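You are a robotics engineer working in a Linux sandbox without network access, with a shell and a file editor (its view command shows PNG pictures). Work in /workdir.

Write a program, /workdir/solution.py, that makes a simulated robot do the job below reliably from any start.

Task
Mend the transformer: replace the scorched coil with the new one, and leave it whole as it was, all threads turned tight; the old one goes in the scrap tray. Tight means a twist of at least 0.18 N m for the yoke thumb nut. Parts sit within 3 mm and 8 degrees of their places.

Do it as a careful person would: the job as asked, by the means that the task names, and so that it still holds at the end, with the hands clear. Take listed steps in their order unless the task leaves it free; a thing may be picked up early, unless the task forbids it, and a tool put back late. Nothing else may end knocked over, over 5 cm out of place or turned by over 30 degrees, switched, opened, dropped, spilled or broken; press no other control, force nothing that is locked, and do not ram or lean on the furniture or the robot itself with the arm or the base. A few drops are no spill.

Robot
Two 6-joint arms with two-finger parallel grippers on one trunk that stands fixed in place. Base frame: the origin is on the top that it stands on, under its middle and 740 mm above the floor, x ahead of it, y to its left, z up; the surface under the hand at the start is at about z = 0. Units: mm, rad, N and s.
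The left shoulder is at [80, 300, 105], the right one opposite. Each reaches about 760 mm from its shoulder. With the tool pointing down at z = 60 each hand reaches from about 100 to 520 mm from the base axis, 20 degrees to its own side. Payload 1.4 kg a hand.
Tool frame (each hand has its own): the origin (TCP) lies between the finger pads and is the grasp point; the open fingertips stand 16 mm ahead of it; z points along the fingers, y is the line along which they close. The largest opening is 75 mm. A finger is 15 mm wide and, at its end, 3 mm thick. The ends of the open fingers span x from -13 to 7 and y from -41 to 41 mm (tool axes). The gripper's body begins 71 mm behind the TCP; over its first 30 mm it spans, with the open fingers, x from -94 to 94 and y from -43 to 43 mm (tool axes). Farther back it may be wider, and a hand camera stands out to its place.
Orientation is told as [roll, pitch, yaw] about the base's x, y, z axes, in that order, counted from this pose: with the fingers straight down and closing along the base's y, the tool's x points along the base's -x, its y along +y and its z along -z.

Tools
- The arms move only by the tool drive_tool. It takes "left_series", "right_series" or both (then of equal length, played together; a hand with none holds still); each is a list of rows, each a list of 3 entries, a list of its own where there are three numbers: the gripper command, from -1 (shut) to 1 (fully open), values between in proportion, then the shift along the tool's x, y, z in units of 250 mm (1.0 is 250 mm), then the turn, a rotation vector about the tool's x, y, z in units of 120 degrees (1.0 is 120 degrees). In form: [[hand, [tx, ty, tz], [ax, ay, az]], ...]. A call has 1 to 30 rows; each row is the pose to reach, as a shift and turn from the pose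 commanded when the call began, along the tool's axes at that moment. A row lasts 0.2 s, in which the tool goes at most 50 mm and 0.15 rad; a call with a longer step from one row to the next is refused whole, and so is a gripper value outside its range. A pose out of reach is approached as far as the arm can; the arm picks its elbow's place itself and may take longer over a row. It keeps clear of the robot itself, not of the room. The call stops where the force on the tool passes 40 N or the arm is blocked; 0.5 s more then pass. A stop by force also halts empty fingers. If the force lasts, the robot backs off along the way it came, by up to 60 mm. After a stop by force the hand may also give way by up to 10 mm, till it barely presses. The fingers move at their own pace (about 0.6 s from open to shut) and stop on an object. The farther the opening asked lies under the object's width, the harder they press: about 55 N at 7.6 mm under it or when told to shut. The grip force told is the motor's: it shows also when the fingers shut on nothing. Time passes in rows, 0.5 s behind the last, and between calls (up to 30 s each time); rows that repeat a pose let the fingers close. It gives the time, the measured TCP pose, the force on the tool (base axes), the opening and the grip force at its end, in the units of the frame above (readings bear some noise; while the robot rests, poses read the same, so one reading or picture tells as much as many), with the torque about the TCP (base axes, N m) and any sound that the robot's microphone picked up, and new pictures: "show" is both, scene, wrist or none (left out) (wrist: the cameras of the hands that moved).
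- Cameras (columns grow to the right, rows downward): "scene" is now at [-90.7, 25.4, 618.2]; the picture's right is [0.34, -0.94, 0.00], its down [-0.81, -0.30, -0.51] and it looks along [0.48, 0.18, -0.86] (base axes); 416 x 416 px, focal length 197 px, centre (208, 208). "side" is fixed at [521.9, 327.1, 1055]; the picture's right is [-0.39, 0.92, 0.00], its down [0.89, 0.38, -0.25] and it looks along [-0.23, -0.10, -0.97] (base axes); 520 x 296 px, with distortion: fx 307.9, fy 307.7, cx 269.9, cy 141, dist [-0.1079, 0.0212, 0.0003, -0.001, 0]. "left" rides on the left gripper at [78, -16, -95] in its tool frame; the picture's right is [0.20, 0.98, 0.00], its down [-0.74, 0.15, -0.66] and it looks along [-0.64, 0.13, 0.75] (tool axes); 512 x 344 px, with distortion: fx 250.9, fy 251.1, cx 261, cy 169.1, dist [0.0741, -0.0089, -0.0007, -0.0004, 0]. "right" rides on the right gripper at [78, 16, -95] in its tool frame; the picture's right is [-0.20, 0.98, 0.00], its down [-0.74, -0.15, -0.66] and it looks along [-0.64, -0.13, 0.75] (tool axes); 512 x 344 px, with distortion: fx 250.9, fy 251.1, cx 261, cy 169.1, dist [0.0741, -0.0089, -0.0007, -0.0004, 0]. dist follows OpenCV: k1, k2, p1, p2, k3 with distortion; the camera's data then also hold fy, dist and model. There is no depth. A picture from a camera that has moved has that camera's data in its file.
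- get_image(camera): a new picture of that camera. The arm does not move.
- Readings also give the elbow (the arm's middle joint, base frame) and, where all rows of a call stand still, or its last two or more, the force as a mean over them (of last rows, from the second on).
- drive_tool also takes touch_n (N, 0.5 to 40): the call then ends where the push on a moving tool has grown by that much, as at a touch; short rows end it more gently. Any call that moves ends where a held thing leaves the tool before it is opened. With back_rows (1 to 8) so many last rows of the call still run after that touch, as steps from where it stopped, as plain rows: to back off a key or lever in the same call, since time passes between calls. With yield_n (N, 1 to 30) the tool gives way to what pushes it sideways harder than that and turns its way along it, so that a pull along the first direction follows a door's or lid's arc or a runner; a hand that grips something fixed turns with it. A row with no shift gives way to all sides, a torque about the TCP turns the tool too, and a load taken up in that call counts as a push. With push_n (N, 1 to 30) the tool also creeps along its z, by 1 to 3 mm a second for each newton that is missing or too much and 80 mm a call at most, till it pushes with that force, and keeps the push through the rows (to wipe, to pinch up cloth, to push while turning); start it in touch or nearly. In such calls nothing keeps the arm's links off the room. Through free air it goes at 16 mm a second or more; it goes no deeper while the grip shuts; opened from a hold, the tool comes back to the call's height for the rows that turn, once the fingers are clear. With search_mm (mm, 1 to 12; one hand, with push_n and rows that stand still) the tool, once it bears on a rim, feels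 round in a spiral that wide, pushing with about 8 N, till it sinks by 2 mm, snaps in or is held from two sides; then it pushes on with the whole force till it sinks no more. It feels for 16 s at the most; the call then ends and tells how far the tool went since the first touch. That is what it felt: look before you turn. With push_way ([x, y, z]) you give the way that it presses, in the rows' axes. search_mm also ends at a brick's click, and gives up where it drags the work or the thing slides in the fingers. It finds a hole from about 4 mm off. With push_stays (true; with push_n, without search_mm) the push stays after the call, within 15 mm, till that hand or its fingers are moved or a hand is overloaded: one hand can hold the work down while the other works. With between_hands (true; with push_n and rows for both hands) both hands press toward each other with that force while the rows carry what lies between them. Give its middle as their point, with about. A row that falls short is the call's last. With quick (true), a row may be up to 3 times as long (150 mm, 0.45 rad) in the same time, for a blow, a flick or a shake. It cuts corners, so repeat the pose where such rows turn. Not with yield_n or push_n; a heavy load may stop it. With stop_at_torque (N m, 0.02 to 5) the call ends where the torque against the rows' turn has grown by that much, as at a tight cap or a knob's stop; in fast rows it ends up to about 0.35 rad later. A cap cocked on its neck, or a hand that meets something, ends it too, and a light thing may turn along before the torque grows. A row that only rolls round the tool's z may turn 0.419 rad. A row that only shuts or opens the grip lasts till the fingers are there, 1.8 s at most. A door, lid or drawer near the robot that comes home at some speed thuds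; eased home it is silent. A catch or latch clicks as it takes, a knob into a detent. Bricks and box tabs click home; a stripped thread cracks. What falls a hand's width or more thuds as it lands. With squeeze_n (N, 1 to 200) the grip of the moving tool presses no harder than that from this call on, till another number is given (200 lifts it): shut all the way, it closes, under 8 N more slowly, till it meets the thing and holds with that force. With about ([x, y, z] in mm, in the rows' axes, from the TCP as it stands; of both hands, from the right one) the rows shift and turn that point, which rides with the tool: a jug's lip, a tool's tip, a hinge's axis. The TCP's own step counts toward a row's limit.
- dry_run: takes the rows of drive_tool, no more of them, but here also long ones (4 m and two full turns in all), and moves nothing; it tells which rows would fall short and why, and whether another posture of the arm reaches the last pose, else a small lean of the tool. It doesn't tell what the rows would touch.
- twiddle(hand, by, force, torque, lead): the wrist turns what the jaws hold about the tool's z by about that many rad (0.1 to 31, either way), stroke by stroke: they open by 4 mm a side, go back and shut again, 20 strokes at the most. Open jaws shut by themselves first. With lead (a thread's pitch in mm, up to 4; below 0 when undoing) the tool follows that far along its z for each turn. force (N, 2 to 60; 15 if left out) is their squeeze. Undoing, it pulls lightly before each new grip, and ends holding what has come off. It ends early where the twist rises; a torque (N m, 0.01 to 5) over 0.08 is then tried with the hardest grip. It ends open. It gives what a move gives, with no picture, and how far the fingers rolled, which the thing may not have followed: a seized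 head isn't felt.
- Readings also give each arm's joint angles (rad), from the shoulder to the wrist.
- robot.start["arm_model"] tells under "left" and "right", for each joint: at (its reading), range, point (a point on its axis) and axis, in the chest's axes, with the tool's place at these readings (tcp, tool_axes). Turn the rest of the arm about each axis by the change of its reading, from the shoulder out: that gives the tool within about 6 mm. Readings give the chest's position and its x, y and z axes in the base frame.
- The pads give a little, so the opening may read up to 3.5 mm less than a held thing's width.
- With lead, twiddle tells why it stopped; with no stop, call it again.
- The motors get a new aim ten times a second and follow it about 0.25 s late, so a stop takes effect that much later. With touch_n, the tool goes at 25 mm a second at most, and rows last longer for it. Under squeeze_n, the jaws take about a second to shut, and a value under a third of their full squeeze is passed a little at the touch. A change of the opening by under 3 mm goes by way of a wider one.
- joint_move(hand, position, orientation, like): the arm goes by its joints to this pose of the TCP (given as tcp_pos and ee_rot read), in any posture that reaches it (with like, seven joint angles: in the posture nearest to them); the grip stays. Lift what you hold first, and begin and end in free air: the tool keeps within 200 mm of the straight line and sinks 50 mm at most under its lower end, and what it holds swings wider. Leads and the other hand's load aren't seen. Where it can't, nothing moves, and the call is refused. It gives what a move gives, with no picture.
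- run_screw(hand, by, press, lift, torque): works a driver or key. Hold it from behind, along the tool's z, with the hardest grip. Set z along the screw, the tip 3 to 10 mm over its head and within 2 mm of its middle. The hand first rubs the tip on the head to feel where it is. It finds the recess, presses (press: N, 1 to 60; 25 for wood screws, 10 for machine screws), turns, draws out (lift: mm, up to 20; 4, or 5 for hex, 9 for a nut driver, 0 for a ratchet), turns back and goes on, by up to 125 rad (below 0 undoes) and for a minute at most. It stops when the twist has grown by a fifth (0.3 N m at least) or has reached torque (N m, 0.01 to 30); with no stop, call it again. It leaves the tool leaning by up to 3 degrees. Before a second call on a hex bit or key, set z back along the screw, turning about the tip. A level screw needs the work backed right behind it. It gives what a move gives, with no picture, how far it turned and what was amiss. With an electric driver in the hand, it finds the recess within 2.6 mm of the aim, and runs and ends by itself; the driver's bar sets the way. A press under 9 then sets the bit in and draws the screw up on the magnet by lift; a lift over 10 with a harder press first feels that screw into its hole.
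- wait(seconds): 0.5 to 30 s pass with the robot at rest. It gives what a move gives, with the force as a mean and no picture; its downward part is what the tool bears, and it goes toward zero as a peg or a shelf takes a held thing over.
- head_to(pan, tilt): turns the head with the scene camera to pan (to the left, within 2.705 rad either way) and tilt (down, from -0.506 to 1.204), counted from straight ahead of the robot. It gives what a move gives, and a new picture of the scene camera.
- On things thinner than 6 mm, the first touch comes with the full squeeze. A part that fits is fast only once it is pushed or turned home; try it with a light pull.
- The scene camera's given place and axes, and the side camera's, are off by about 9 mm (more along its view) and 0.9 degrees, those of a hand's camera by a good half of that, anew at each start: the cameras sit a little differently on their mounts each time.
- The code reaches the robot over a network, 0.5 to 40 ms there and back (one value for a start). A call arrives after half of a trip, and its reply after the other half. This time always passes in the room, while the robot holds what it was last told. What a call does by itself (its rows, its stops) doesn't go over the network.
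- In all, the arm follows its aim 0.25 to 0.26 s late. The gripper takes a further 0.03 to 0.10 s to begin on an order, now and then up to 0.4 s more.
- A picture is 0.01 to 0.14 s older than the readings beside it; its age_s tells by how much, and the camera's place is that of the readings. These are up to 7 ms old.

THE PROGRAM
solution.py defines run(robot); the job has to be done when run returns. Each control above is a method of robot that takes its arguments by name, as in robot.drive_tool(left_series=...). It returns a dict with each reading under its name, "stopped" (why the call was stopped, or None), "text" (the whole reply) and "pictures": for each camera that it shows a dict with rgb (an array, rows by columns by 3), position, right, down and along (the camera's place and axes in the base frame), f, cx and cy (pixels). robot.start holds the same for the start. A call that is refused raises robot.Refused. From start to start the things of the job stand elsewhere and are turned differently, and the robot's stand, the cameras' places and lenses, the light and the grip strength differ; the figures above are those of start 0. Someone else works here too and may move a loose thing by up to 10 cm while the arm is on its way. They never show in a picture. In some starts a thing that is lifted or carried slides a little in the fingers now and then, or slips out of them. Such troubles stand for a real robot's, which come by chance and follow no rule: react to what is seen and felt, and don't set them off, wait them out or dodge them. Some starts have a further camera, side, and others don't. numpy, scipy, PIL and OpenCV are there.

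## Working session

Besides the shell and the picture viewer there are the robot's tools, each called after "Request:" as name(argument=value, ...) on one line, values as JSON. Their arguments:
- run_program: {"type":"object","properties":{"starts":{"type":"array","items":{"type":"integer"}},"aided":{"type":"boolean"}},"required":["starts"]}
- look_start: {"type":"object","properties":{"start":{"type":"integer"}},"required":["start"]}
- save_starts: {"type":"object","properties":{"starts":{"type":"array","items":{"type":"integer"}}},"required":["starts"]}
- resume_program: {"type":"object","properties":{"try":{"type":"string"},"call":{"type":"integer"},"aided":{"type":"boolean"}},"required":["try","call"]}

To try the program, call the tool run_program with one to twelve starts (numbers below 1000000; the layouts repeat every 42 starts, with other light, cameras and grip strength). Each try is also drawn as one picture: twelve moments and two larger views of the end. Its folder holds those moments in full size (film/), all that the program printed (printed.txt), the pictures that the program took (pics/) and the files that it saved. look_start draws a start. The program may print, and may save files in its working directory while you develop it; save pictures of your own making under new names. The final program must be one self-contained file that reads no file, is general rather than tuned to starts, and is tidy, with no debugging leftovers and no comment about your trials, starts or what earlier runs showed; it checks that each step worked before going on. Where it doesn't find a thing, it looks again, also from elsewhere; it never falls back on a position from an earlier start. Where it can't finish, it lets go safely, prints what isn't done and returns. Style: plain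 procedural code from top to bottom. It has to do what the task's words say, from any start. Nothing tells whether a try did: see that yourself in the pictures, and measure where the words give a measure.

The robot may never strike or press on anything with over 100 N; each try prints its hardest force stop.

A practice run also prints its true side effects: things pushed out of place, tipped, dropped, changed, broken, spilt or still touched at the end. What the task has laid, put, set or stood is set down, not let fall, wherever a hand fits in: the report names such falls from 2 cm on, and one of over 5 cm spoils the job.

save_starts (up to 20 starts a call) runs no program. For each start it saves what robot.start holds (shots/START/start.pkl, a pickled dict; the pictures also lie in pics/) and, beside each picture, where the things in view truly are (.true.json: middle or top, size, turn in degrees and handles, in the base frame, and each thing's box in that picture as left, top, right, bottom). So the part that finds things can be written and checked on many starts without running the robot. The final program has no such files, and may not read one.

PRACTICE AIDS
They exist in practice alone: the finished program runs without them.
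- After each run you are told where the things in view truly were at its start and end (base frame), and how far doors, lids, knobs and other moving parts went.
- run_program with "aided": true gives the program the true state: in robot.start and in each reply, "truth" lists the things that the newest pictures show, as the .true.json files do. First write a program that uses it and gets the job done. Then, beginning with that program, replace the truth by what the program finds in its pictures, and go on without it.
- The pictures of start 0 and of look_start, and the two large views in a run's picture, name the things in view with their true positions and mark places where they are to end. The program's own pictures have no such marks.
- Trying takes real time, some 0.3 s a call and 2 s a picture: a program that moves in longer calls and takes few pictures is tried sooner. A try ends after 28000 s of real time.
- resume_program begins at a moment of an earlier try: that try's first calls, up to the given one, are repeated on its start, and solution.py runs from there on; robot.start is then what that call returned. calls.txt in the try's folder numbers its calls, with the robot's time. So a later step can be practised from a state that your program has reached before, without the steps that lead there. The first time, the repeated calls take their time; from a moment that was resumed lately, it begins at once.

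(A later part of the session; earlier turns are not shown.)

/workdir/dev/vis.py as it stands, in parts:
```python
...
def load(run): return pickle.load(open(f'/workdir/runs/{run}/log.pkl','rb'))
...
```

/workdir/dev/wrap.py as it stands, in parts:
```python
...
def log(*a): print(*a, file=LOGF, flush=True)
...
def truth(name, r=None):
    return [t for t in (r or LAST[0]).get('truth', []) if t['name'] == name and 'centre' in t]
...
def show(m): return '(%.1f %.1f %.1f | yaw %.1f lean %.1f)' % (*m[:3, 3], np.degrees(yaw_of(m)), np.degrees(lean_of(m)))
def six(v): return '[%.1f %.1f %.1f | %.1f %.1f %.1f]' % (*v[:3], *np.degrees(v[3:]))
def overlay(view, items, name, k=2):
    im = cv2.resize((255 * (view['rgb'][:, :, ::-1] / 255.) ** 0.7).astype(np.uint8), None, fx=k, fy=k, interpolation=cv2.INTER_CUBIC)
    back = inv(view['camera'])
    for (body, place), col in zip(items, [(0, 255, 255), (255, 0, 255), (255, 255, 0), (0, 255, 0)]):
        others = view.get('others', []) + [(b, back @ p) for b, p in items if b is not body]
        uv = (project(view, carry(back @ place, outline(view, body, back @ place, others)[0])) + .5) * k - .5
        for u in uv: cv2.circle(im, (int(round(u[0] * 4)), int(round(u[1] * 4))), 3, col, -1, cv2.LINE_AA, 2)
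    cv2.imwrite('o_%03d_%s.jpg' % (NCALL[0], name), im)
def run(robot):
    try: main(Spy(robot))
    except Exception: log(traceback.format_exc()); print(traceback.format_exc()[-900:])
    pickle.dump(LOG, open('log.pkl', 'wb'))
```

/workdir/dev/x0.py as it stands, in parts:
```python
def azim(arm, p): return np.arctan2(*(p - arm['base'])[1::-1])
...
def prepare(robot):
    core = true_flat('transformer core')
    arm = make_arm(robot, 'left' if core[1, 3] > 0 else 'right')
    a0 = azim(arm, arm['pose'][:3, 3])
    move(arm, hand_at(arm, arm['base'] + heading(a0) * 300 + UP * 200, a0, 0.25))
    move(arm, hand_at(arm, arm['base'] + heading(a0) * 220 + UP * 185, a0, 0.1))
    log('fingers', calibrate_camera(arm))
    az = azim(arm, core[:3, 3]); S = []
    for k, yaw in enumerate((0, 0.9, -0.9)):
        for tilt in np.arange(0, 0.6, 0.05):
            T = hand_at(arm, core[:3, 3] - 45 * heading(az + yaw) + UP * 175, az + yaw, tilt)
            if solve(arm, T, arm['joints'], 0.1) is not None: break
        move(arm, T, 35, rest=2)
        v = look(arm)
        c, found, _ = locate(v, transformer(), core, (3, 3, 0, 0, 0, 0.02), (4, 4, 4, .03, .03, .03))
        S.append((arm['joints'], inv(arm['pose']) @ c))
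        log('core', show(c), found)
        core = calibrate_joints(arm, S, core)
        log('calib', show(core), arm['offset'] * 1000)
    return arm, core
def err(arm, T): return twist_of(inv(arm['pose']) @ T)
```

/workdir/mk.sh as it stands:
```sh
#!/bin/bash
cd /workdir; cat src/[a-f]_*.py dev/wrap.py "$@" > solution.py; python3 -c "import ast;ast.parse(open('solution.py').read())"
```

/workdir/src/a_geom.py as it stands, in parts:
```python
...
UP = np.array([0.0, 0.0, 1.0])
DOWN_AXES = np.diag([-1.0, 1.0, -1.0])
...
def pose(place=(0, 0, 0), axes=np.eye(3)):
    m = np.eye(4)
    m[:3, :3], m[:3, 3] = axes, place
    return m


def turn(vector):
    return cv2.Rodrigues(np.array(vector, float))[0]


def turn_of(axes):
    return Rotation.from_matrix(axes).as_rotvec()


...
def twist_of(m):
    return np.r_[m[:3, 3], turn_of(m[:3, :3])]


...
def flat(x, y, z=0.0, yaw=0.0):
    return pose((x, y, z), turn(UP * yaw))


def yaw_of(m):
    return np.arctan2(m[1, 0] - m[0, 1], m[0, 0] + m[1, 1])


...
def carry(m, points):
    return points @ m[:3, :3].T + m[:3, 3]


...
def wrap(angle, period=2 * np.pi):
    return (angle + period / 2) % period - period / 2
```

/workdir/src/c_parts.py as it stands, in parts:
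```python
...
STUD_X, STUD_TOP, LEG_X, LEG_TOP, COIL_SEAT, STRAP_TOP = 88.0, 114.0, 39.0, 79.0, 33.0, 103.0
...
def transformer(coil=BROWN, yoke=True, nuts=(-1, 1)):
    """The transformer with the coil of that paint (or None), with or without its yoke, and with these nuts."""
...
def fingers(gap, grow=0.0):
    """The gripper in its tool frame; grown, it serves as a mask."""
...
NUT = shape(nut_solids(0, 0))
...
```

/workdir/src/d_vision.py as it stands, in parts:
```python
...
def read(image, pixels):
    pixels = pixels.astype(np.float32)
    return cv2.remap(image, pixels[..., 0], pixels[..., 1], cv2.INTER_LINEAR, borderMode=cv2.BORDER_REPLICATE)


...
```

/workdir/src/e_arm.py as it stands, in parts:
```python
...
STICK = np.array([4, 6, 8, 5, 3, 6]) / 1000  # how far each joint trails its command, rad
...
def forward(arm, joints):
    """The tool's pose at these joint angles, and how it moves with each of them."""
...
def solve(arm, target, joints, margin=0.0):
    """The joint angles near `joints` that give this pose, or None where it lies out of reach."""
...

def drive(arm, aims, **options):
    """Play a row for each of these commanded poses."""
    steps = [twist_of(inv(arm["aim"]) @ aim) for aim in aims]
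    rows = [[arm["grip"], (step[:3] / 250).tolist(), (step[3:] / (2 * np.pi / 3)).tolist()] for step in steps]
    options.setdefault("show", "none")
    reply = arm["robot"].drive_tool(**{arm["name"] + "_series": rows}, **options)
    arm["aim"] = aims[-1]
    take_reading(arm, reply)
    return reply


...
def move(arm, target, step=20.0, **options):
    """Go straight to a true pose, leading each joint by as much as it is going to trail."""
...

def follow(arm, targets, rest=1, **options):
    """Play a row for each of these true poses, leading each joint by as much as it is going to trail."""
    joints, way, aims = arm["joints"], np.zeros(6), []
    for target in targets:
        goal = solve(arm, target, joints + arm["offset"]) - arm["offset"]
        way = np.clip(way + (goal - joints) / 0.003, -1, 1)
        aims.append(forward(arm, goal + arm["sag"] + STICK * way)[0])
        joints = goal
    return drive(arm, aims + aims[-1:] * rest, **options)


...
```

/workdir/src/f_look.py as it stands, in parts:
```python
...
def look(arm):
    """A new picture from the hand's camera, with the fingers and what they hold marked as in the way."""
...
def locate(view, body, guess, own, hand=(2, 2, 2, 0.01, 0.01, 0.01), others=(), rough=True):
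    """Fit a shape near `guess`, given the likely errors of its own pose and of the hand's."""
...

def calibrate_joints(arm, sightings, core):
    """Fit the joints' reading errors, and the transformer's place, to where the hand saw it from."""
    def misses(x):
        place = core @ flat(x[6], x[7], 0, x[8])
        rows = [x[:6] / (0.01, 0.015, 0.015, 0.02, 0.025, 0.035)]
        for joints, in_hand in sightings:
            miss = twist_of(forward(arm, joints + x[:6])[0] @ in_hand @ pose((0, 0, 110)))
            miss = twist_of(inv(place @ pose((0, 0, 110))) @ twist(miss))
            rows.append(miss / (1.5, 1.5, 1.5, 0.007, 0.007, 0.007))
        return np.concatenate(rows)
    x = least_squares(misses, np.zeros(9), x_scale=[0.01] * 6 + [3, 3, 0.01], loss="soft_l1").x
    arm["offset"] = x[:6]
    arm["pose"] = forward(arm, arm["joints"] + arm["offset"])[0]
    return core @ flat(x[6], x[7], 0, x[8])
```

```bash
cd /workdir; cat runs/010_start0/log.txt | tail -n +16 | sed "s/drive_tool left//; s/{'show': '[a-z]*'}//" | cut -c1-250
```

```text
calib (232.1 126.6 0.0 | yaw -174.7 lean 0.0) [ -0.     2.92   1.34   9.33 -15.84   1.65]
#10  13  t 21.4 p [147.3, 118.4, 152.9] [0.026, 0.012, -2.738] F [0.7, 0.1, 1.2] T [0.01, -0.05, 0.01] gap 40.9 0.3 []
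#11  1  t 22.1 p [147.3, 118.4, 152.9] [0.026, 0.012, -2.738] F [1.4, 0.0, 1.2] T [-0.04, -0.01, 0.03] gap 40.9 0.2 []
core (232.9 120.7 1.6 | yaw -174.9 lean 0.2) 0.81 err [-1.5 7.0 14.6 | 0.6 -0.1 -0.1]
#12  5  t 24.0 p [149.2, 111.9, 139.6] [0.019, 0.007, -2.735] F [-1.4, -0.4, 1.5] T [0.03, -0.04, 0.07] gap 40.9 0.1 []
#13  1  t 24.8 p [149.2, 112.0, 139.5] [0.019, 0.007, -2.735] F [-0.3, -0.1, 1.7] T [0.02, -0.02, 0.03] gap 40.9 0.1 []
core (233.8 120.5 1.6 | yaw -174.9 lean 0.3) 0.89 err [0.4 1.0 13.5 | 0.2 0.0 0.1]
#14  4  t 26.4 p [149.6, 112.3, 126.1] [0.016, 0.009, -2.735] F [-0.7, -1.4, 0.8] T [0.04, -0.02, 0.05] gap 40.9 0.0 []
#15  1  t 27.1 p [149.6, 112.3, 126.0] [0.016, 0.009, -2.735] F [-1.1, -0.4, 2.0] T [0.01, -0.03, 0.03] gap 40.9 0.2 []
core (233.6 120.2 1.8 | yaw -175.1 lean 0.2) 0.92 err [-0.6 1.2 -0.2 | -0.0 -0.0 0.1]
#16  3  t 28.6 p [149.0, 110.5, 125.5] [0.01, 0.01, -2.738] F [0.0, 1.6, -0.3] T [0.01, 0.0, 0.02] gap 40.9 0.1 []
#17  1  t 29.5 p [148.8, 110.8, 125.6] [0.01, 0.01, -2.738] F [1.3, 0.2, -0.1] T [0.0, 0.14, -0.04] gap 24.4 54.8 []
  gripped [0.8 0.1 -0.6 | -0.4 -0.1 -0.1]
#18  29  t 35.8 p [147.5, 115.8, 122.7] [0.005, -0.011, 0.448] F [-1.8, -0.9, -0.2] T [-0.35, -0.32, -0.07] gap 24.4 54.4 []
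  turned [-0.8 -4.0 -2.8 | 0.9 -0.2 -0.9]
#19  1  t 36.5 p [147.5, 115.8, 122.7] [0.005, -0.011, 0.448] F [-0.9, -2.1, 0.2] T [-0.19, -0.2, -0.05] gap 24.4 55.0 []
core (232.3 124.9 0.5 | yaw -174.6 lean 0.4) 0.94 nut (88.1 -0.1 102.4 | yaw 0.0 lean 0.0) 0.58 in hand [-1.2  -0.72  3.21] [([320.0, 138.0, 111.0], -173.0), ([145.0, 116.0, 111.0], 10.0)]
#20  1  t 37.9 p [148.8, 115.7, 122.7] [0.005, -0.011, 0.464] F [0.3, -1.3, -1.1] T [0.0, -0.03, -0.03] gap 40.3 0.1 []
#21  29  t 44.2 p [149.3, 112.3, 125.3] [0.012, 0.009, -2.739] F [1.7, -3.3, 1.5] T [0.04, 0.07, -0.01] gap 40.3 0.0 []
#22  1  t 45.0 p [149.2, 112.5, 125.2] [0.011, 0.009, -2.739] F [1.8, -1.4, 0.3] T [-0.02, -0.01, 0.03] gap 40.3 0.1 []
core (233.0 119.8 3.0 | yaw -175.2 lean 0.1) 0.88 nut (88.1 0.1 102.7 | yaw 0.0 lean 0.0) 0.93 in hand [-1.36  1.42  1.91] [([320.0, 138.0, 111.0], -173.0), ([145.0, 116.0, 111.0], 9.0)]
#23  1  t 46.4 p [149.5, 111.6, 125.0] [0.016, 0.009, -2.742] F [0.6, -1.0, 0.4] T [-0.11, -0.04, 0.0] gap 24.4 55.2 []
  gripped [-1.2 0.4 -1.8 | -0.1 0.1 -0.3]
#24  29  t 52.8 p [146.8, 115.1, 122.8] [0.009, -0.012, 0.457] F [-0.1, -1.7, -2.1] T [-0.04, -0.1, -0.03] gap 24.4 54.9 []
  turned [-0.7 -3.4 -3.3 | 1.2 -0.2 -0.3]
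#25  1  t 53.5 p [146.8, 115.1, 122.8] [0.009, -0.012, 0.457] F [-0.9, -1.5, -0.8] T [0.01, -0.03, -0.05] gap 24.4 55.0 []
core (232.1 124.6 0.9 | yaw -174.6 lean 0.4) 0.95 nut (88.1 -0.2 102.5 | yaw -0.0 lean 0.0) 0.78 in hand [-2.   -0.37  2.8 ] [([320.0, 138.0, 111.0], -173.0), ([145.0, 116.0, 112.0], -168.0)]
#26  1  t 54.8 p [147.7, 115.5, 123.7] [0.002, -0.014, 0.471] F [-0.8, -0.9, 0.3] T [0.04, -0.02, 0.01] gap 40.3 0.0 []
#27  29  t 61.1 p [147.8, 112.5, 126.6] [0.014, 0.011, -2.735] F [0.7, -0.4, 0.5] T [0.0, 0.05, 0.05] gap 40.3 0.0 []
#28  1  t 61.9 p [147.8, 112.5, 126.6] [0.014, 0.011, -2.735] F [1.4, -0.2, 0.5] T [-0.02, -0.04, 0.03] gap 40.3 0.2 []
core (233.0 120.1 3.3 | yaw -175.1 lean 0.2) 0.91 nut (88.0 0.2 103.1 | yaw 0.0 lean 0.0) 0.91 in hand [-0.05  1.81  2.7 ] [([320.0, 138.0, 111.0], -173.0), ([145.0, 116.0, 112.0], -167.0)]
#29  1  t 63.1 p [147.9, 111.0, 126.6] [0.021, 0.01, -2.738] F [1.0, 0.2, 0.2] T [-0.16, -0.05, 0.04] gap 24.1 55.2 []
  gripped [0.6 0.2 -0.8 | 0.1 0.1 -0.1]
#30  29  t 69.4 p [148.0, 116.0, 124.0] [0.005, -0.016, 0.452] F [0.9, 0.5, -0.3] T [-0.45, -0.17, -0.06] gap 24.1 55.7 []
  turned [0.6 -3.4 -2.7 | 1.0 -0.0 -0.6]
#31  1  t 70.2 p [148.0, 116.0, 124.0] [0.005, -0.016, 0.452] F [0.4, -0.5, 0.7] T [-0.31, -0.08, -0.08] gap 24.1 54.4 []
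core (231.8 124.7 0.6 | yaw -174.6 lean 0.4) 0.91 nut (88.1 -0.2 103.3 | yaw -0.0 lean 0.0) 0.75 in hand [-0.27 -0.45  3.53] [([320.0, 138.0, 111.0], -173.0), ([145.0, 116.0, 112.0], 13.0)]
#32  1  t 71.5 p [148.0, 115.9, 124.0] [0.005, -0.016, 0.456] F [1.0, -1.0, -0.8] T [-0.03, -0.02, -0.09] gap 40.3 0.1 []
#33  29  t 77.8 p [148.4, 112.0, 127.0] [0.014, 0.009, -2.736] F [0.8, -1.1, 1.1] T [-0.02, -0.02, 0.07] gap 40.3 0.1 []
#34  1  t 78.5 p [148.4, 112.0, 127.0] [0.014, 0.009, -2.736] F [0.6, -2.2, 0.3] T [-0.03, -0.02, 0.07] gap 40.3 0.1 []
core (232.8 119.9 3.0 | yaw -175.1 lean 0.2) 0.88 nut (88.0 0.2 103.6 | yaw 0.0 lean 0.0) 0.91 in hand [-0.6   1.21  2.88] [([320.0, 138.0, 111.0], -173.0), ([145.0, 116.0, 112.0], 13.0)]
#35  1  t 79.8 p [148.5, 111.2, 127.2] [0.019, 0.009, -2.739] F [1.4, -2.3, 0.8] T [-0.06, 0.1, 0.01] gap 24.1 55.1 []
  gripped [-0.3 0.2 -0.4 | -0.0 0.1 -0.1]
#36  29  t 86.1 p [147.6, 115.5, 124.7] [0.004, -0.019, 0.451] F [0.9, -1.0, 0.3] T [-0.28, -0.11, -0.05] gap 24.1 54.8 []
  turned [0.3 -3.2 -2.3 | 1.0 0.2 -0.7]
#37  1  t 86.8 p [147.6, 115.5, 124.7] [0.004, -0.019, 0.451] F [0.2, -0.5, -0.2] T [-0.21, -0.09, -0.08] gap 24.1 55.3 []
core (232.0 124.7 0.5 | yaw -174.5 lean 0.4) 0.93 nut (88.1 -0.2 103.8 | yaw -0.0 lean 0.0) 0.82 in hand [-0.94 -0.36  3.76] [([320.0, 138.0, 111.0], -173.0), ([145.0, 116.0, 113.0], -166.0)]
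#38  1  t 88.1 p [148.0, 115.0, 124.9] [0.002, -0.019, 0.465] F [0.4, -0.9, 1.1] T [0.03, 0.01, -0.1] gap 40.3 0.0 []
#39  29  t 94.5 p [148.0, 111.4, 128.0] [0.014, 0.011, -2.74] F [1.3, -1.7, 0.4] T [-0.02, 0.02, 0.04] gap 40.3 0.1 []
#40  1  t 95.2 p [148.0, 111.4, 127.9] [0.014, 0.011, -2.74] F [0.9, -1.5, 0.2] T [0.01, -0.04, 0.04] gap 40.3 0.1 []
core (232.8 120.3 2.5 | yaw -175.1 lean 0.1) 0.82 nut (88.0 0.2 104.3 | yaw 0.0 lean 0.0) 0.94 in hand [0.11 0.67 3.57] [([320.0, 138.0, 111.0], -173.0), ([145.0, 116.0, 113.0], -164.0)]
#41  1  t 96.4 p [148.0, 110.9, 127.7] [0.018, 0.012, -2.742] F [1.2, -2.2, 3.1] T [0.1, 0.1, 0.08] gap 24.4 54.8 []
  gripped [0.4 0.0 -0.1 | 0.0 -0.0 -0.3]
#42  29  t 102.7 p [148.0, 115.8, 125.3] [0.002, -0.019, 0.457] F [-1.2, -2.5, 0.1] T [-0.02, -0.2, -0.02] gap 24.4 54.8 []
  turned [0.7 -3.2 -1.9 | 0.8 0.1 -0.3]
#43  1  t 103.5 p [148.0, 115.8, 125.3] [0.0, -0.019, 0.459] F [0.7, -2.9, 0.7] T [0.03, -0.13, -0.05] gap 24.4 55.4 []
core (232.0 124.5 0.4 | yaw -174.6 lean 0.4) 0.93 nut (88.1 -0.2 104.4 | yaw 0.0 lean 0.0) 0.93 in hand [-0.32 -0.39  3.87] [([320.0, 138.0, 111.0], -173.0), ([145.0, 116.0, 114.0], 17.0)]
#44  1  t 104.8 p [148.3, 115.5, 126.1] [-0.004, -0.021, 0.469] F [0.3, -2.1, 0.4] T [0.0, -0.02, 0.0] gap 40.3 0.1 []
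#45  29  t 111.1 p [147.6, 112.1, 128.6] [0.018, 0.009, -2.74] F [0.4, -0.8, 0.7] T [-0.02, -0.02, 0.05] gap 40.3 0.0 []
#46  1  t 111.8 p [147.6, 112.1, 128.5] [0.018, 0.009, -2.74] F [0.4, -0.5, -0.4] T [-0.02, -0.01, 0.04] gap 40.3 0.1 []
core (232.6 120.3 2.5 | yaw -175.0 lean 0.1) 0.83 nut (88.0 0.2 104.8 | yaw 0.0 lean 0.0) 0.96 in hand [0.05 1.46 3.6 ] [([320.0, 138.0, 111.0], -173.0), ([145.0, 116.0, 113.0], 17.0)]
#47  1  t 113.0 p [147.7, 111.1, 128.7] [0.021, 0.009, -2.742] F [0.8, -2.5, 1.0] T [0.26, 0.13, 0.1] gap 24.4 55.1 []
  gripped [0.4 0.3 0.3 | 0.2 0.1 -0.3]
#48  29  t 119.4 p [148.1, 115.9, 126.2] [0.003, -0.015, 0.454] F [0.4, -1.8, 0.0] T [-0.17, -0.06, -0.07] gap 24.4 55.3 []
  turned [1.0 -3.2 -1.5 | 0.9 -0.1 -0.5]
#49  1  t 120.1 p [148.1, 115.9, 126.2] [0.003, -0.015, 0.454] F [0.1, -1.9, -0.3] T [-0.12, -0.06, -0.07] gap 24.4 54.9 []
core (232.0 124.7 0.7 | yaw -174.5 lean 0.4) 0.95 nut (88.1 -0.2 104.7 | yaw -0.0 lean 0.0) 0.84 in hand [-0.39 -0.37  4.22] [([320.0, 138.0, 111.0], -173.0), ([145.0, 116.0, 114.0], -161.0)]
#50  1  t 121.4 p [148.1, 115.7, 126.2] [0.003, -0.015, 0.458] F [1.1, -1.7, 0.1] T [-0.03, -0.04, -0.06] gap 40.3 0.1 []
#51  29  t 127.8 p [147.2, 112.7, 127.9] [0.016, 0.01, -2.735] F [0.9, -3.8, 0.1] T [0.01, -0.01, 0.06] gap 40.3 0.1 []
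#52  1  t 128.5 p [147.1, 112.5, 127.8] [0.016, 0.01, -2.736] F [0.9, -1.8, 0.2] T [-0.05, 0.01, 0.02] gap 40.3 0.1 []
core (233.2 120.0 3.0 | yaw -175.1 lean 0.2) 0.87 nut (88.0 0.2 105.0 | yaw 0.0 lean 0.0) 0.95 in hand [0.65 2.31 2.31] [([320.0, 138.0, 111.0], -173.0), ([145.0, 116.0, 114.0], -161.0)]
#53  1  t 129.7 p [147.5, 111.0, 128.1] [0.024, 0.01, -2.738] F [-0.1, -2.3, 1.0] T [0.04, 0.07, 0.02] gap 24.8 54.7 []
  gripped [1.0 0.6 -0.9 | 0.3 0.1 -0.1]
#54  29  t 136.1 p [148.1, 116.2, 125.6] [0.0, -0.019, 0.464] F [1.6, -2.1, 0.7] T [0.12, 0.11, -0.04] gap 24.4 54.8 []
  turned [0.8 -3.8 -2.7 | 0.7 0.1 0.1]
#55  1  t 136.8 p [148.1, 116.2, 125.6] [0.002, -0.019, 0.464] F [1.8, -2.4, 0.5] T [0.07, 0.05, -0.03] gap 24.4 54.9 []
core (231.5 124.6 0.5 | yaw -174.7 lean 0.5) 0.94 nut (88.1 -0.2 105.1 | yaw 0.0 lean 0.0) 0.8 in hand [ 0.04 -0.48  3.19] [([320.0, 138.0, 111.0], -173.0), ([145.0, 116.0, 115.0], 21.0)]
#56  1  t 138.1 p [147.8, 116.0, 125.7] [0.002, -0.021, 0.466] F [0.9, -0.3, -0.3] T [0.0, 0.0, -0.02] gap 39.6 0.0 []
#57  29  t 144.5 p [148.8, 112.2, 128.0] [0.015, 0.012, -2.737] F [0.7, -1.8, -0.9] T [-0.02, -0.03, 0.11] gap 39.6 0.0 []
#58  1  t 145.2 p [148.5, 112.0, 128.0] [0.015, 0.012, -2.737] F [-0.1, -2.4, 1.1] T [-0.02, 0.03, 0.03] gap 39.6 0.1 []
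core (233.1 120.6 2.8 | yaw -175.0 lean 0.0) 0.85 nut (88.0 0.3 105.8 | yaw 0.0 lean 0.0) 1.0 in hand [-0.35  1.2   1.83] [([320.0, 138.0, 111.0], -173.0), ([145.0, 116.0, 115.0], 21.0)]
#59  1  t 146.8 p [148.2, 111.1, 128.0] [0.021, 0.012, -2.74] F [1.1, -1.3, 1.5] T [0.07, 0.08, 0.02] gap 24.8 54.8 []
  gripped [0.4 0.3 -1.7 | 0.2 0.0 -0.2]
#60  29  t 153.1 p [147.5, 115.4, 125.4] [0.004, -0.016, 0.459] F [2.2, -2.2, 0.9] T [0.02, 0.14, -0.05] gap 24.8 54.9 []
  turned [-0.2 -3.2 -3.6 | 0.9 -0.1 -0.2]
#61  1  t 153.9 p [147.5, 115.5, 125.4] [0.005, -0.016, 0.459] F [0.9, -2.0, -0.1] T [0.05, 0.04, -0.02] gap 24.8 55.4 []
core (231.6 124.2 0.4 | yaw -174.6 lean 0.4) 0.93 nut (88.1 -0.2 105.9 | yaw 0.0 lean 0.0) 0.66 in hand [-0.55 -0.57  2.49] [([320.0, 138.0, 111.0], -173.0), ([145.0, 116.0, 115.0], -157.0)]
#62  1  t 155.3 p [147.6, 115.4, 125.4] [0.005, -0.016, 0.468] F [0.4, -0.6, 0.7] T [0.01, 0.03, -0.05] gap 39.6 0.1 []
#63  29  t 161.6 p [147.6, 111.3, 128.8] [0.014, 0.011, -2.74] F [1.6, -1.9, 1.0] T [-0.02, -0.03, 0.03] gap 39.6 0.1 []
#64  1  t 162.3 p [147.6, 111.3, 128.8] [0.014, 0.011, -2.74] F [0.3, -2.2, 1.8] T [-0.04, 0.0, 0.03] gap 39.6 0.0 []
core (233.0 119.9 2.7 | yaw -175.0 lean 0.1) 0.83 nut (88.0 0.1 106.4 | yaw 0.0 lean 0.0) 0.99 in hand [0.35 1.11 2.33] [([320.0, 138.0, 111.0], -173.0), ([145.0, 116.0, 115.0], -157.0)]
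#65  1  t 163.6 p [147.9, 110.7, 128.7] [0.016, 0.011, -2.742] F [1.1, -1.5, 0.4] T [0.03, 0.03, 0.04] gap 24.8 54.8 []
  gripped [0.4 0.3 -1.3 | -0.1 0.1 -0.3]
#66  29  t 169.9 p [148.0, 115.6, 126.4] [0.005, -0.023, 0.456] F [0.0, -0.7, 0.6] T [-0.08, 0.06, -0.07] gap 24.8 55.5 []
  turned [0.8 -3.4 -3.0 | 1.0 0.3 -0.4]
#67  1  t 170.6 p [148.0, 115.6, 126.4] [0.005, -0.023, 0.456] F [0.8, -1.0, 0.8] T [-0.06, 0.0, -0.11] gap 24.8 55.0 []
core (232.0 124.2 0.6 | yaw -174.7 lean 0.4) 0.93 nut (88.1 -0.2 106.6 | yaw 0.0 lean 0.0) 0.63 in hand [-0.19 -0.55  2.71] [([320.0, 138.0, 111.0], -173.0), ([145.0, 116.0, 116.0], 26.0)]
#68  1  t 171.9 p [147.6, 115.1, 126.5] [0.005, -0.023, 0.466] F [1.0, -1.5, 0.7] T [0.01, 0.0, -0.03] gap 39.6 0.1 []
#69  29  t 178.3 p [147.3, 111.1, 129.4] [0.018, 0.014, -2.737] F [1.4, -0.9, 0.3] T [-0.02, -0.04, 0.05] gap 39.6 0.0 []
#70  1  t 179.0 p [147.3, 111.1, 129.4] [0.018, 0.014, -2.737] F [0.7, -1.7, 1.1] T [-0.02, 0.0, 0.03] gap 39.6 0.0 []
core (232.8 120.1 2.5 | yaw -175.0 lean 0.1) 0.81 nut (88.0 0.1 106.9 | yaw 0.0 lean 0.0) 0.99 in hand [0.75 0.84 2.41] [([320.0, 138.0, 111.0], -173.0), ([145.0, 116.0, 116.0], 26.0)]
#71  1  t 180.2 p [147.7, 110.8, 129.2] [0.018, 0.016, -2.74] F [1.2, -2.1, 1.7] T [0.01, 0.04, 0.01] gap 24.8 55.5 []
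  gripped [0.5 0.2 -1.3 | -0.0 -0.2 -0.2]
#72  29  t 186.6 p [148.5, 115.8, 126.8] [0.0, -0.017, 0.459] F [1.4, -2.7, 0.1] T [0.16, -0.08, -0.06] gap 24.8 54.5 []
  turned [1.3 -3.1 -3.0 | 0.7 -0.0 -0.2]
#73  1  t 187.3 p [148.5, 115.8, 126.7] [0.0, -0.016, 0.459] F [0.2, -2.9, -0.6] T [0.13, -0.01, -0.1] gap 24.8 55.2 []
core (232.0 124.3 0.4 | yaw -174.5 lean 0.4) 0.95 nut (88.1 -0.2 107.1 | yaw 0.0 lean 0.0) 0.78 in hand [ 0.13 -0.48  2.6 ] [([320.0, 138.0, 111.0], -173.0), ([145.0, 116.0, 116.0], -151.0)]
#74  1  t 188.6 p [148.3, 115.4, 126.8] [0.002, -0.017, 0.469] F [1.4, -1.4, 0.2] T [0.0, -0.05, -0.08] gap 39.9 0.0 []
#75  29  t 194.9 p [147.5, 112.3, 129.6] [0.016, 0.01, -2.74] F [0.7, -1.0, 0.7] T [0.01, 0.0, 0.02] gap 39.9 0.1 []
#76  1  t 195.7 p [147.5, 112.3, 129.5] [0.016, 0.01, -2.74] F [1.3, -1.9, 0.4] T [-0.02, 0.02, 0.03] gap 39.9 0.1 []
core (233.1 120.0 2.5 | yaw -175.0 lean 0.1) 0.84 nut (88.1 0.1 107.4 | yaw 0.0 lean 0.0) 0.98 in hand [0.15 2.03 2.16] [([320.0, 138.0, 111.0], -173.0), ([145.0, 116.0, 116.0], -151.0)]
#77  1  t 196.9 p [148.1, 111.0, 129.7] [0.021, 0.01, -2.743] F [1.3, -2.3, 1.7] T [0.08, 0.07, 0.04] gap 24.8 54.8 []
  gripped [0.2 0.5 -1.2 | 0.2 0.2 -0.4]
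#78  29  t 203.3 p [147.9, 115.8, 127.3] [0.003, -0.019, 0.454] F [0.4, -1.5, 0.7] T [-0.09, 0.03, -0.05] gap 24.8 55.2 []
  turned [0.6 -3.7 -2.9 | 0.9 0.1 -0.5]
#79  1  t 204.0 p [147.9, 115.8, 127.3] [0.003, -0.019, 0.454] F [1.3, -1.6, -0.4] T [0.0, 0.02, -0.09] gap 24.8 55.2 []
core (231.9 124.6 0.6 | yaw -174.6 lean 0.4) 0.92 nut (88.1 -0.2 107.8 | yaw 0.0 lean 0.0) 0.58 in hand [-0.3  -0.65  2.45] [([320.0, 138.0, 111.0], -173.0), ([145.0, 116.0, 117.0], 33.0)]
#80  1  t 205.4 p [147.8, 115.7, 128.0] [0.0, -0.021, 0.459] F [-0.1, -1.7, 0.3] T [0.0, -0.01, -0.08] gap 39.6 0.0 []
#81  29  t 211.8 p [148.4, 112.0, 130.0] [0.012, 0.012, -2.737] F [0.4, -1.5, 0.1] T [-0.01, -0.04, 0.01] gap 39.6 0.0 []
#82  1  t 212.5 p [148.4, 112.1, 130.0] [0.012, 0.012, -2.737] F [1.3, -1.3, 0.9] T [-0.04, -0.03, 0.04] gap 39.6 0.1 []
core (232.9 120.3 2.5 | yaw -175.0 lean 0.1) 0.83 nut (88.0 0.2 107.9 | yaw 0.0 lean 0.0) 0.97 in hand [-0.53  1.25  2.06] [([320.0, 138.0, 111.0], -173.0), ([145.0, 116.0, 117.0], 33.0)]
#83  1  t 213.7 p [148.4, 111.3, 130.3] [0.018, 0.014, -2.739] F [1.9, -1.1, 0.8] T [0.04, 0.05, 0.04] gap 24.8 55.2 []
  gripped [-0.2 0.3 -1.2 | 0.0 -0.1 -0.1]
#84  29  t 220.0 p [147.9, 115.7, 128.7] [-0.002, -0.017, 0.463] F [0.4, -1.9, 0.6] T [-0.03, 0.0, -0.03] gap 24.4 55.3 []
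  turned [0.6 -3.2 -2.1 | 0.6 -0.0 -0.0]
#85  1  t 220.8 p [147.9, 115.7, 128.6] [-0.002, -0.017, 0.463] F [1.7, -1.8, 0.2] T [0.02, 0.01, -0.02] gap 24.4 55.1 []
core (232.0 124.5 0.5 | yaw -174.6 lean 0.5) 0.96 nut (88.1 -0.2 109.0 | yaw 0.0 lean 0.0) 0.82 in hand [-0.67 -0.52  2.45] [([320.0, 138.0, 111.0], -173.0), ([145.0, 116.0, 118.0], -144.0)]
#86  1  t 222.2 p [147.9, 115.6, 128.9] [-0.004, -0.019, 0.464] F [0.9, -1.6, 2.0] T [0.01, 0.0, -0.02] gap 39.6 0.0 []
#87  29  t 228.5 p [148.0, 111.9, 132.7] [0.017, 0.009, -2.739] F [1.3, -1.9, 1.5] T [-0.07, 0.0, 0.03] gap 39.6 0.2 []
#88  1  t 229.2 p [147.9, 111.9, 132.7] [0.017, 0.009, -2.739] F [0.2, -1.8, 1.3] T [-0.04, 0.01, 0.0] gap 39.6 0.1 []
core (232.9 120.2 2.5 | yaw -175.0 lean 0.1) 0.87 nut (88.0 0.1 108.3 | yaw 0.0 lean 0.0) 0.94 in hand [0.16 1.32 4.3 ] [([320.0, 138.0, 111.0], -173.0), ([145.0, 116.0, 117.0], -144.0)]
real 259.4237313270569
```

```bash
cd /workdir && python3 - <<'E'
s=open('src/f_look.py').read()
s=s[:s.index('def calibrate_joints')]+'''def learn_offsets(arm, core):
    """Refine the joints' reading errors from where the transformer has just been seen (a Kalman filter step)."""
    if "anchor" not in arm:
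        arm["anchor"] = flat(core[0, 3], core[1, 3], 0, yaw_of(core))
        arm["doubt"] = np.diag(np.square([0.01, 0.015, 0.015, 0.02, 0.025, 0.04, 20, 20, 0.1]))
    anchor, tcp, in_hand = arm["anchor"], arm["pose"][:3, 3], inv(arm["pose"]) @ core
    error = anchor @ inv(core)
    miss = np.r_[carry(error, tcp) - tcp, turn_of(error[:3, :3])]
    slope = np.c_[forward(arm, arm["joints"] + arm["offset"])[1], -np.eye(6)[:, :2],
                  -np.r_[np.cross(UP, tcp - anchor[:3, 3]), UP]]
    doubt = arm["doubt"] + np.diag(np.square([0.0005] * 6 + [0.1, 0.1, 0.001]))
    noise = np.diag(np.square([0.8, 0.8, 0.8, 0.006, 0.006, 0.006]))
    if miss @ np.linalg.solve(slope @ doubt @ slope.T + noise, miss) > 40:
        doubt += np.diag(np.square([0] * 6 + [10, 10, 0.1]))
    gain = doubt @ slope.T @ inv(slope @ doubt @ slope.T + noise)
    step = gain @ miss
    arm["doubt"] = doubt - gain @ slope @ doubt
    arm["offset"] = arm["offset"] + step[:6]
    arm["anchor"] = flat(anchor[0, 3] + step[6], anchor[1, 3] + step[7], 0, yaw_of(anchor) + step[8])
    arm["pose"] = forward(arm, arm["joints"] + arm["offset"])[0]
    return arm["pose"] @ in_hand
'''
open('src/f_look.py','w').write(s)
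s=open('dev/x0.py').read()
s=s.replace('''        S.append((arm['joints'], inv(arm['pose']) @ c))
''','').replace("core = calibrate_joints(arm, S, core)","core = learn_offsets(arm, c)").replace("(0, 0.9, -0.9)","(0, 1.5, 0.2, -1.5)")
open('dev/x0.py','w').write(s)
s=open('dev/wrap.py').read()
s=s.replace('def run(robot):','''def strip(o):
    if isinstance(o, dict): return {k: (None if k == 'robot' else strip(v)) for k, v in o.items()}
    if isinstance(o, (list, tuple)): return type(o)(strip(v) for v in o)
    return o
def checkpoint(*objs):
    pickle.dump(strip(objs), open('cp_%d.pkl' % NCALL[0], 'wb')); log('CHECKPOINT', NCALL[0])
def restore(robot, run, n):
    objs = pickle.load(open('/workdir/runs/%s/cp_%d.pkl' % (run, n), 'rb')); NCALL[0] = n
    def put(o):
        if isinstance(o, dict):
            if 'robot' in o: o['robot'] = robot
            for k, v in o.items():
                if k != 'robot': put(v)
        if isinstance(o, (list, tuple)):
            for v in o: put(v)
    put(objs); return objs
def run(robot):''')
open('dev/wrap.py','w').write(s)
s=open('src/e_arm.py').read()
s=s[:s.index('\n\ndef follow')]
s=s.replace('''def drive(arm, aims, **options):
    """Play a row for each of these commanded poses."""
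    steps = [twist_of(inv(arm["aim"]) @ aim) for aim in aims]
    rows = [[arm["grip"], (step[:3] / 250).tolist(), (step[3:] / (2 * np.pi / 3)).tolist()] for step in steps]
''','''def drive(arm, aims, gaps=None, **options):
    """Play a row for each of these commanded poses, with these openings of the fingers."""
    grips = [arm["grip"]] * len(aims) if gaps is None else [gap / 37.5 - 1 for gap in gaps]
    steps = [twist_of(inv(arm["aim"]) @ aim) for aim in aims]
    rows = [[grip, (step[:3] / 250).tolist(), (step[3:] / (2 * np.pi / 3)).tolist()]
            for grip, step in zip(grips, steps)]
    arm["grip"] = grips[-1]
''')
s+='''

def lead(arm, targets):
    """Commands for a run of true poses that lead each joint by as much as it is going to trail."""
    joints, way, aims = arm["joints"], np.zeros(6), []
    for target in targets:
        goal = solve(arm, target, joints + arm["offset"]) - arm["offset"]
        way = np.clip(way + (goal - joints) / 0.003, -1, 1)
        aims.append(forward(arm, goal + arm["sag"] + STICK * way)[0])
        joints = goal
    return aims


def set_gap(arm, gap, **options):
    return drive(arm, [arm["aim"]], [gap], **options)
'''
open('src/e_arm.py','w').write(s)
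E
cat > dev/x3.py <<'E'
def main(robot):
    t0 = time.time()
    arm, core = prepare(robot)
    side = 1
    p = carry(core, np.array([side * STUD_X, 0, 150])); az = azim(arm, p)
    A = 1.85
    def at(z, a): return core @ pose((side * STUD_X, 0, z), turn(UP * (az + a - yaw_of(core))) @ DOWN_AXES)
    arm['grip'] = 0.1
    move(arm, at(150, -A), rest=2)
    for z in (135, 122.5, 122.5):
        v = look(arm)
        core, found, _ = locate(v, transformer(), core, (1, 1, 0, 0, 0, 0.005)); core = learn_offsets(arm, core)
        log('core', show(core), round(found, 2), 'err', six(err(arm, at(z, -A))), arm['offset'] * 1000)
        move(arm, at(z, -A), 8, rest=2)
    rise = 0
    def see():
        v = look(arm)
        c, found, _ = locate(v, transformer(nuts=(-side,)), core, (1, 1, 0, 0, 0, 0.005), others=[(NUT, core @ pose((side * STUD_X, 0, STRAP_TOP + rise)))])
        n, f2, _ = locate(v, NUT, c @ pose((side * STUD_X, 0, STRAP_TOP + rise)), (1, 1, 3, 0.005, .005, 0), (0,) * 6)
        overlay(v, [(transformer(nuts=(-side,)), c), (NUT, n)], 'core')
        log('core', show(c), round(found, 2), 'nut', show(inv(c) @ n), round(f2, 2), 'in hand', carry(inv(arm['pose']) @ n, UP * 16), arm['offset'] * 1000, time.time() - t0)
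        return learn_offsets(arm, c), (inv(c) @ n)[2, 3] - STRAP_TOP
    for k in range(24):
        N = 10
        aims = lead(arm, [at(122.5 + rise + 0.59 * (a + A) / (2 * A), a) for a in np.linspace(-A, A, N + 1)[1:]])
        drive(arm, [arm['aim']] + aims, [0] * (N + 1), quick=True)
        rise += 0.59
        log('  turned', rise, six(err(arm, at(122.5 + rise, A))), [(t['centre'], t['yaw']) for t in truth('yoke thumb nut')])
        if k % 4 == 0: core, _ = see()
        if rise > 6.5:
            checkpoint(arm, core, rise)
            move(arm, at(122.5 + rise + 7, A))
            core, r2 = see()
            if r2 > rise + 2.5: break
            move(arm, at(122.5 + rise, A))
        aims = lead(arm, [at(122.5 + rise, -a) for a in np.linspace(-A, A, N + 1)[1:]])
        drive(arm, [arm['aim']] + aims, [38] * (N + 1), quick=True)
        log('  back', six(err(arm, at(122.5 + rise, -A))))
        if k % 4 == 0: core, _ = see()
    checkpoint(arm, core, rise)
    log('real', time.time() - t0)
E
./mk.sh dev/x0.py dev/x3.py
cat > lg.sh <<'E'
#!/bin/bash
d=$(ls -d /workdir/runs/*/ | tail -1); [ -n "$1" ] && d=$(ls -d /workdir/runs/$1*/ | tail -1)
sed "s/drive_tool \(left\|right\)//; s/'show': '[a-z]*',\? \?//; s/{} //; s/ \[\]$//" $d/log.txt | cut -c1-${W:-260}
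E
chmod +x lg.sh
```

```text
(no output)
```

Request:
run_program(starts=[0], aided=true)

```text
start 0: the program ran to its end; ended at 112 s after 49 calls; force stops 0; side effects: tu nut2 is still touched; picture: runs/011_start0/film.png
truly, at the start (base frame, mm): transformer core middle [233.0, 127.0, 57.0], turned -173.0 degrees; red transformer coil middle [271.0, 132.0, 55.0], turned -173.0 degrees; new coil middle [160.0, -68.0, 22.0], turned 10.0 degrees; core yoke middle [233.0, 127.0, 91.0], turned -173.0 degrees; yoke thumb nut middle [320.0, 138.0, 111.0], turned -173.0 degrees; yoke thumb nut middle [145.0, 116.0, 111.0], turned -173.0 degrees; scorched coil middle [194.0, 122.0, 55.0], turned -173.0 degrees; scrap tray top [512.0, 339.0, 4.0], turned -98.0 degrees; scrap tray middle [512.0, 339.0, 20.0], turned -98.0 degrees; marker pen middle [156.0, -453.0, 9.0], turned -155.0 degrees; leaflet middle [515.0, -43.0, 133.0], turned -138.0 degrees
truly, at the end (base frame, mm): transformer core middle [233.0, 127.0, 57.0], turned -173.0 degrees; red transformer coil middle [271.0, 132.0, 55.0], turned -173.0 degrees; new coil middle [160.0, -68.0, 22.0], turned 10.0 degrees; core yoke middle [233.0, 127.0, 91.0], turned -173.0 degrees; yoke thumb nut middle [320.0, 138.0, 111.0], turned -173.0 degrees; yoke thumb nut middle [145.0, 116.0, 124.0], turned -146.0 degrees; scorched coil middle [194.0, 122.0, 55.0], turned -173.0 degrees; scrap tray top [512.0, 339.0, 4.0], turned -98.0 degrees; marker pen middle [156.0, -453.0, 9.0], turned -155.0 degrees; leaflet middle [515.0, -43.0, 133.0], turned -138.0 degrees; scrap tray middle [512.0, 339.0, 20.0], turned -98.0 degrees
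```

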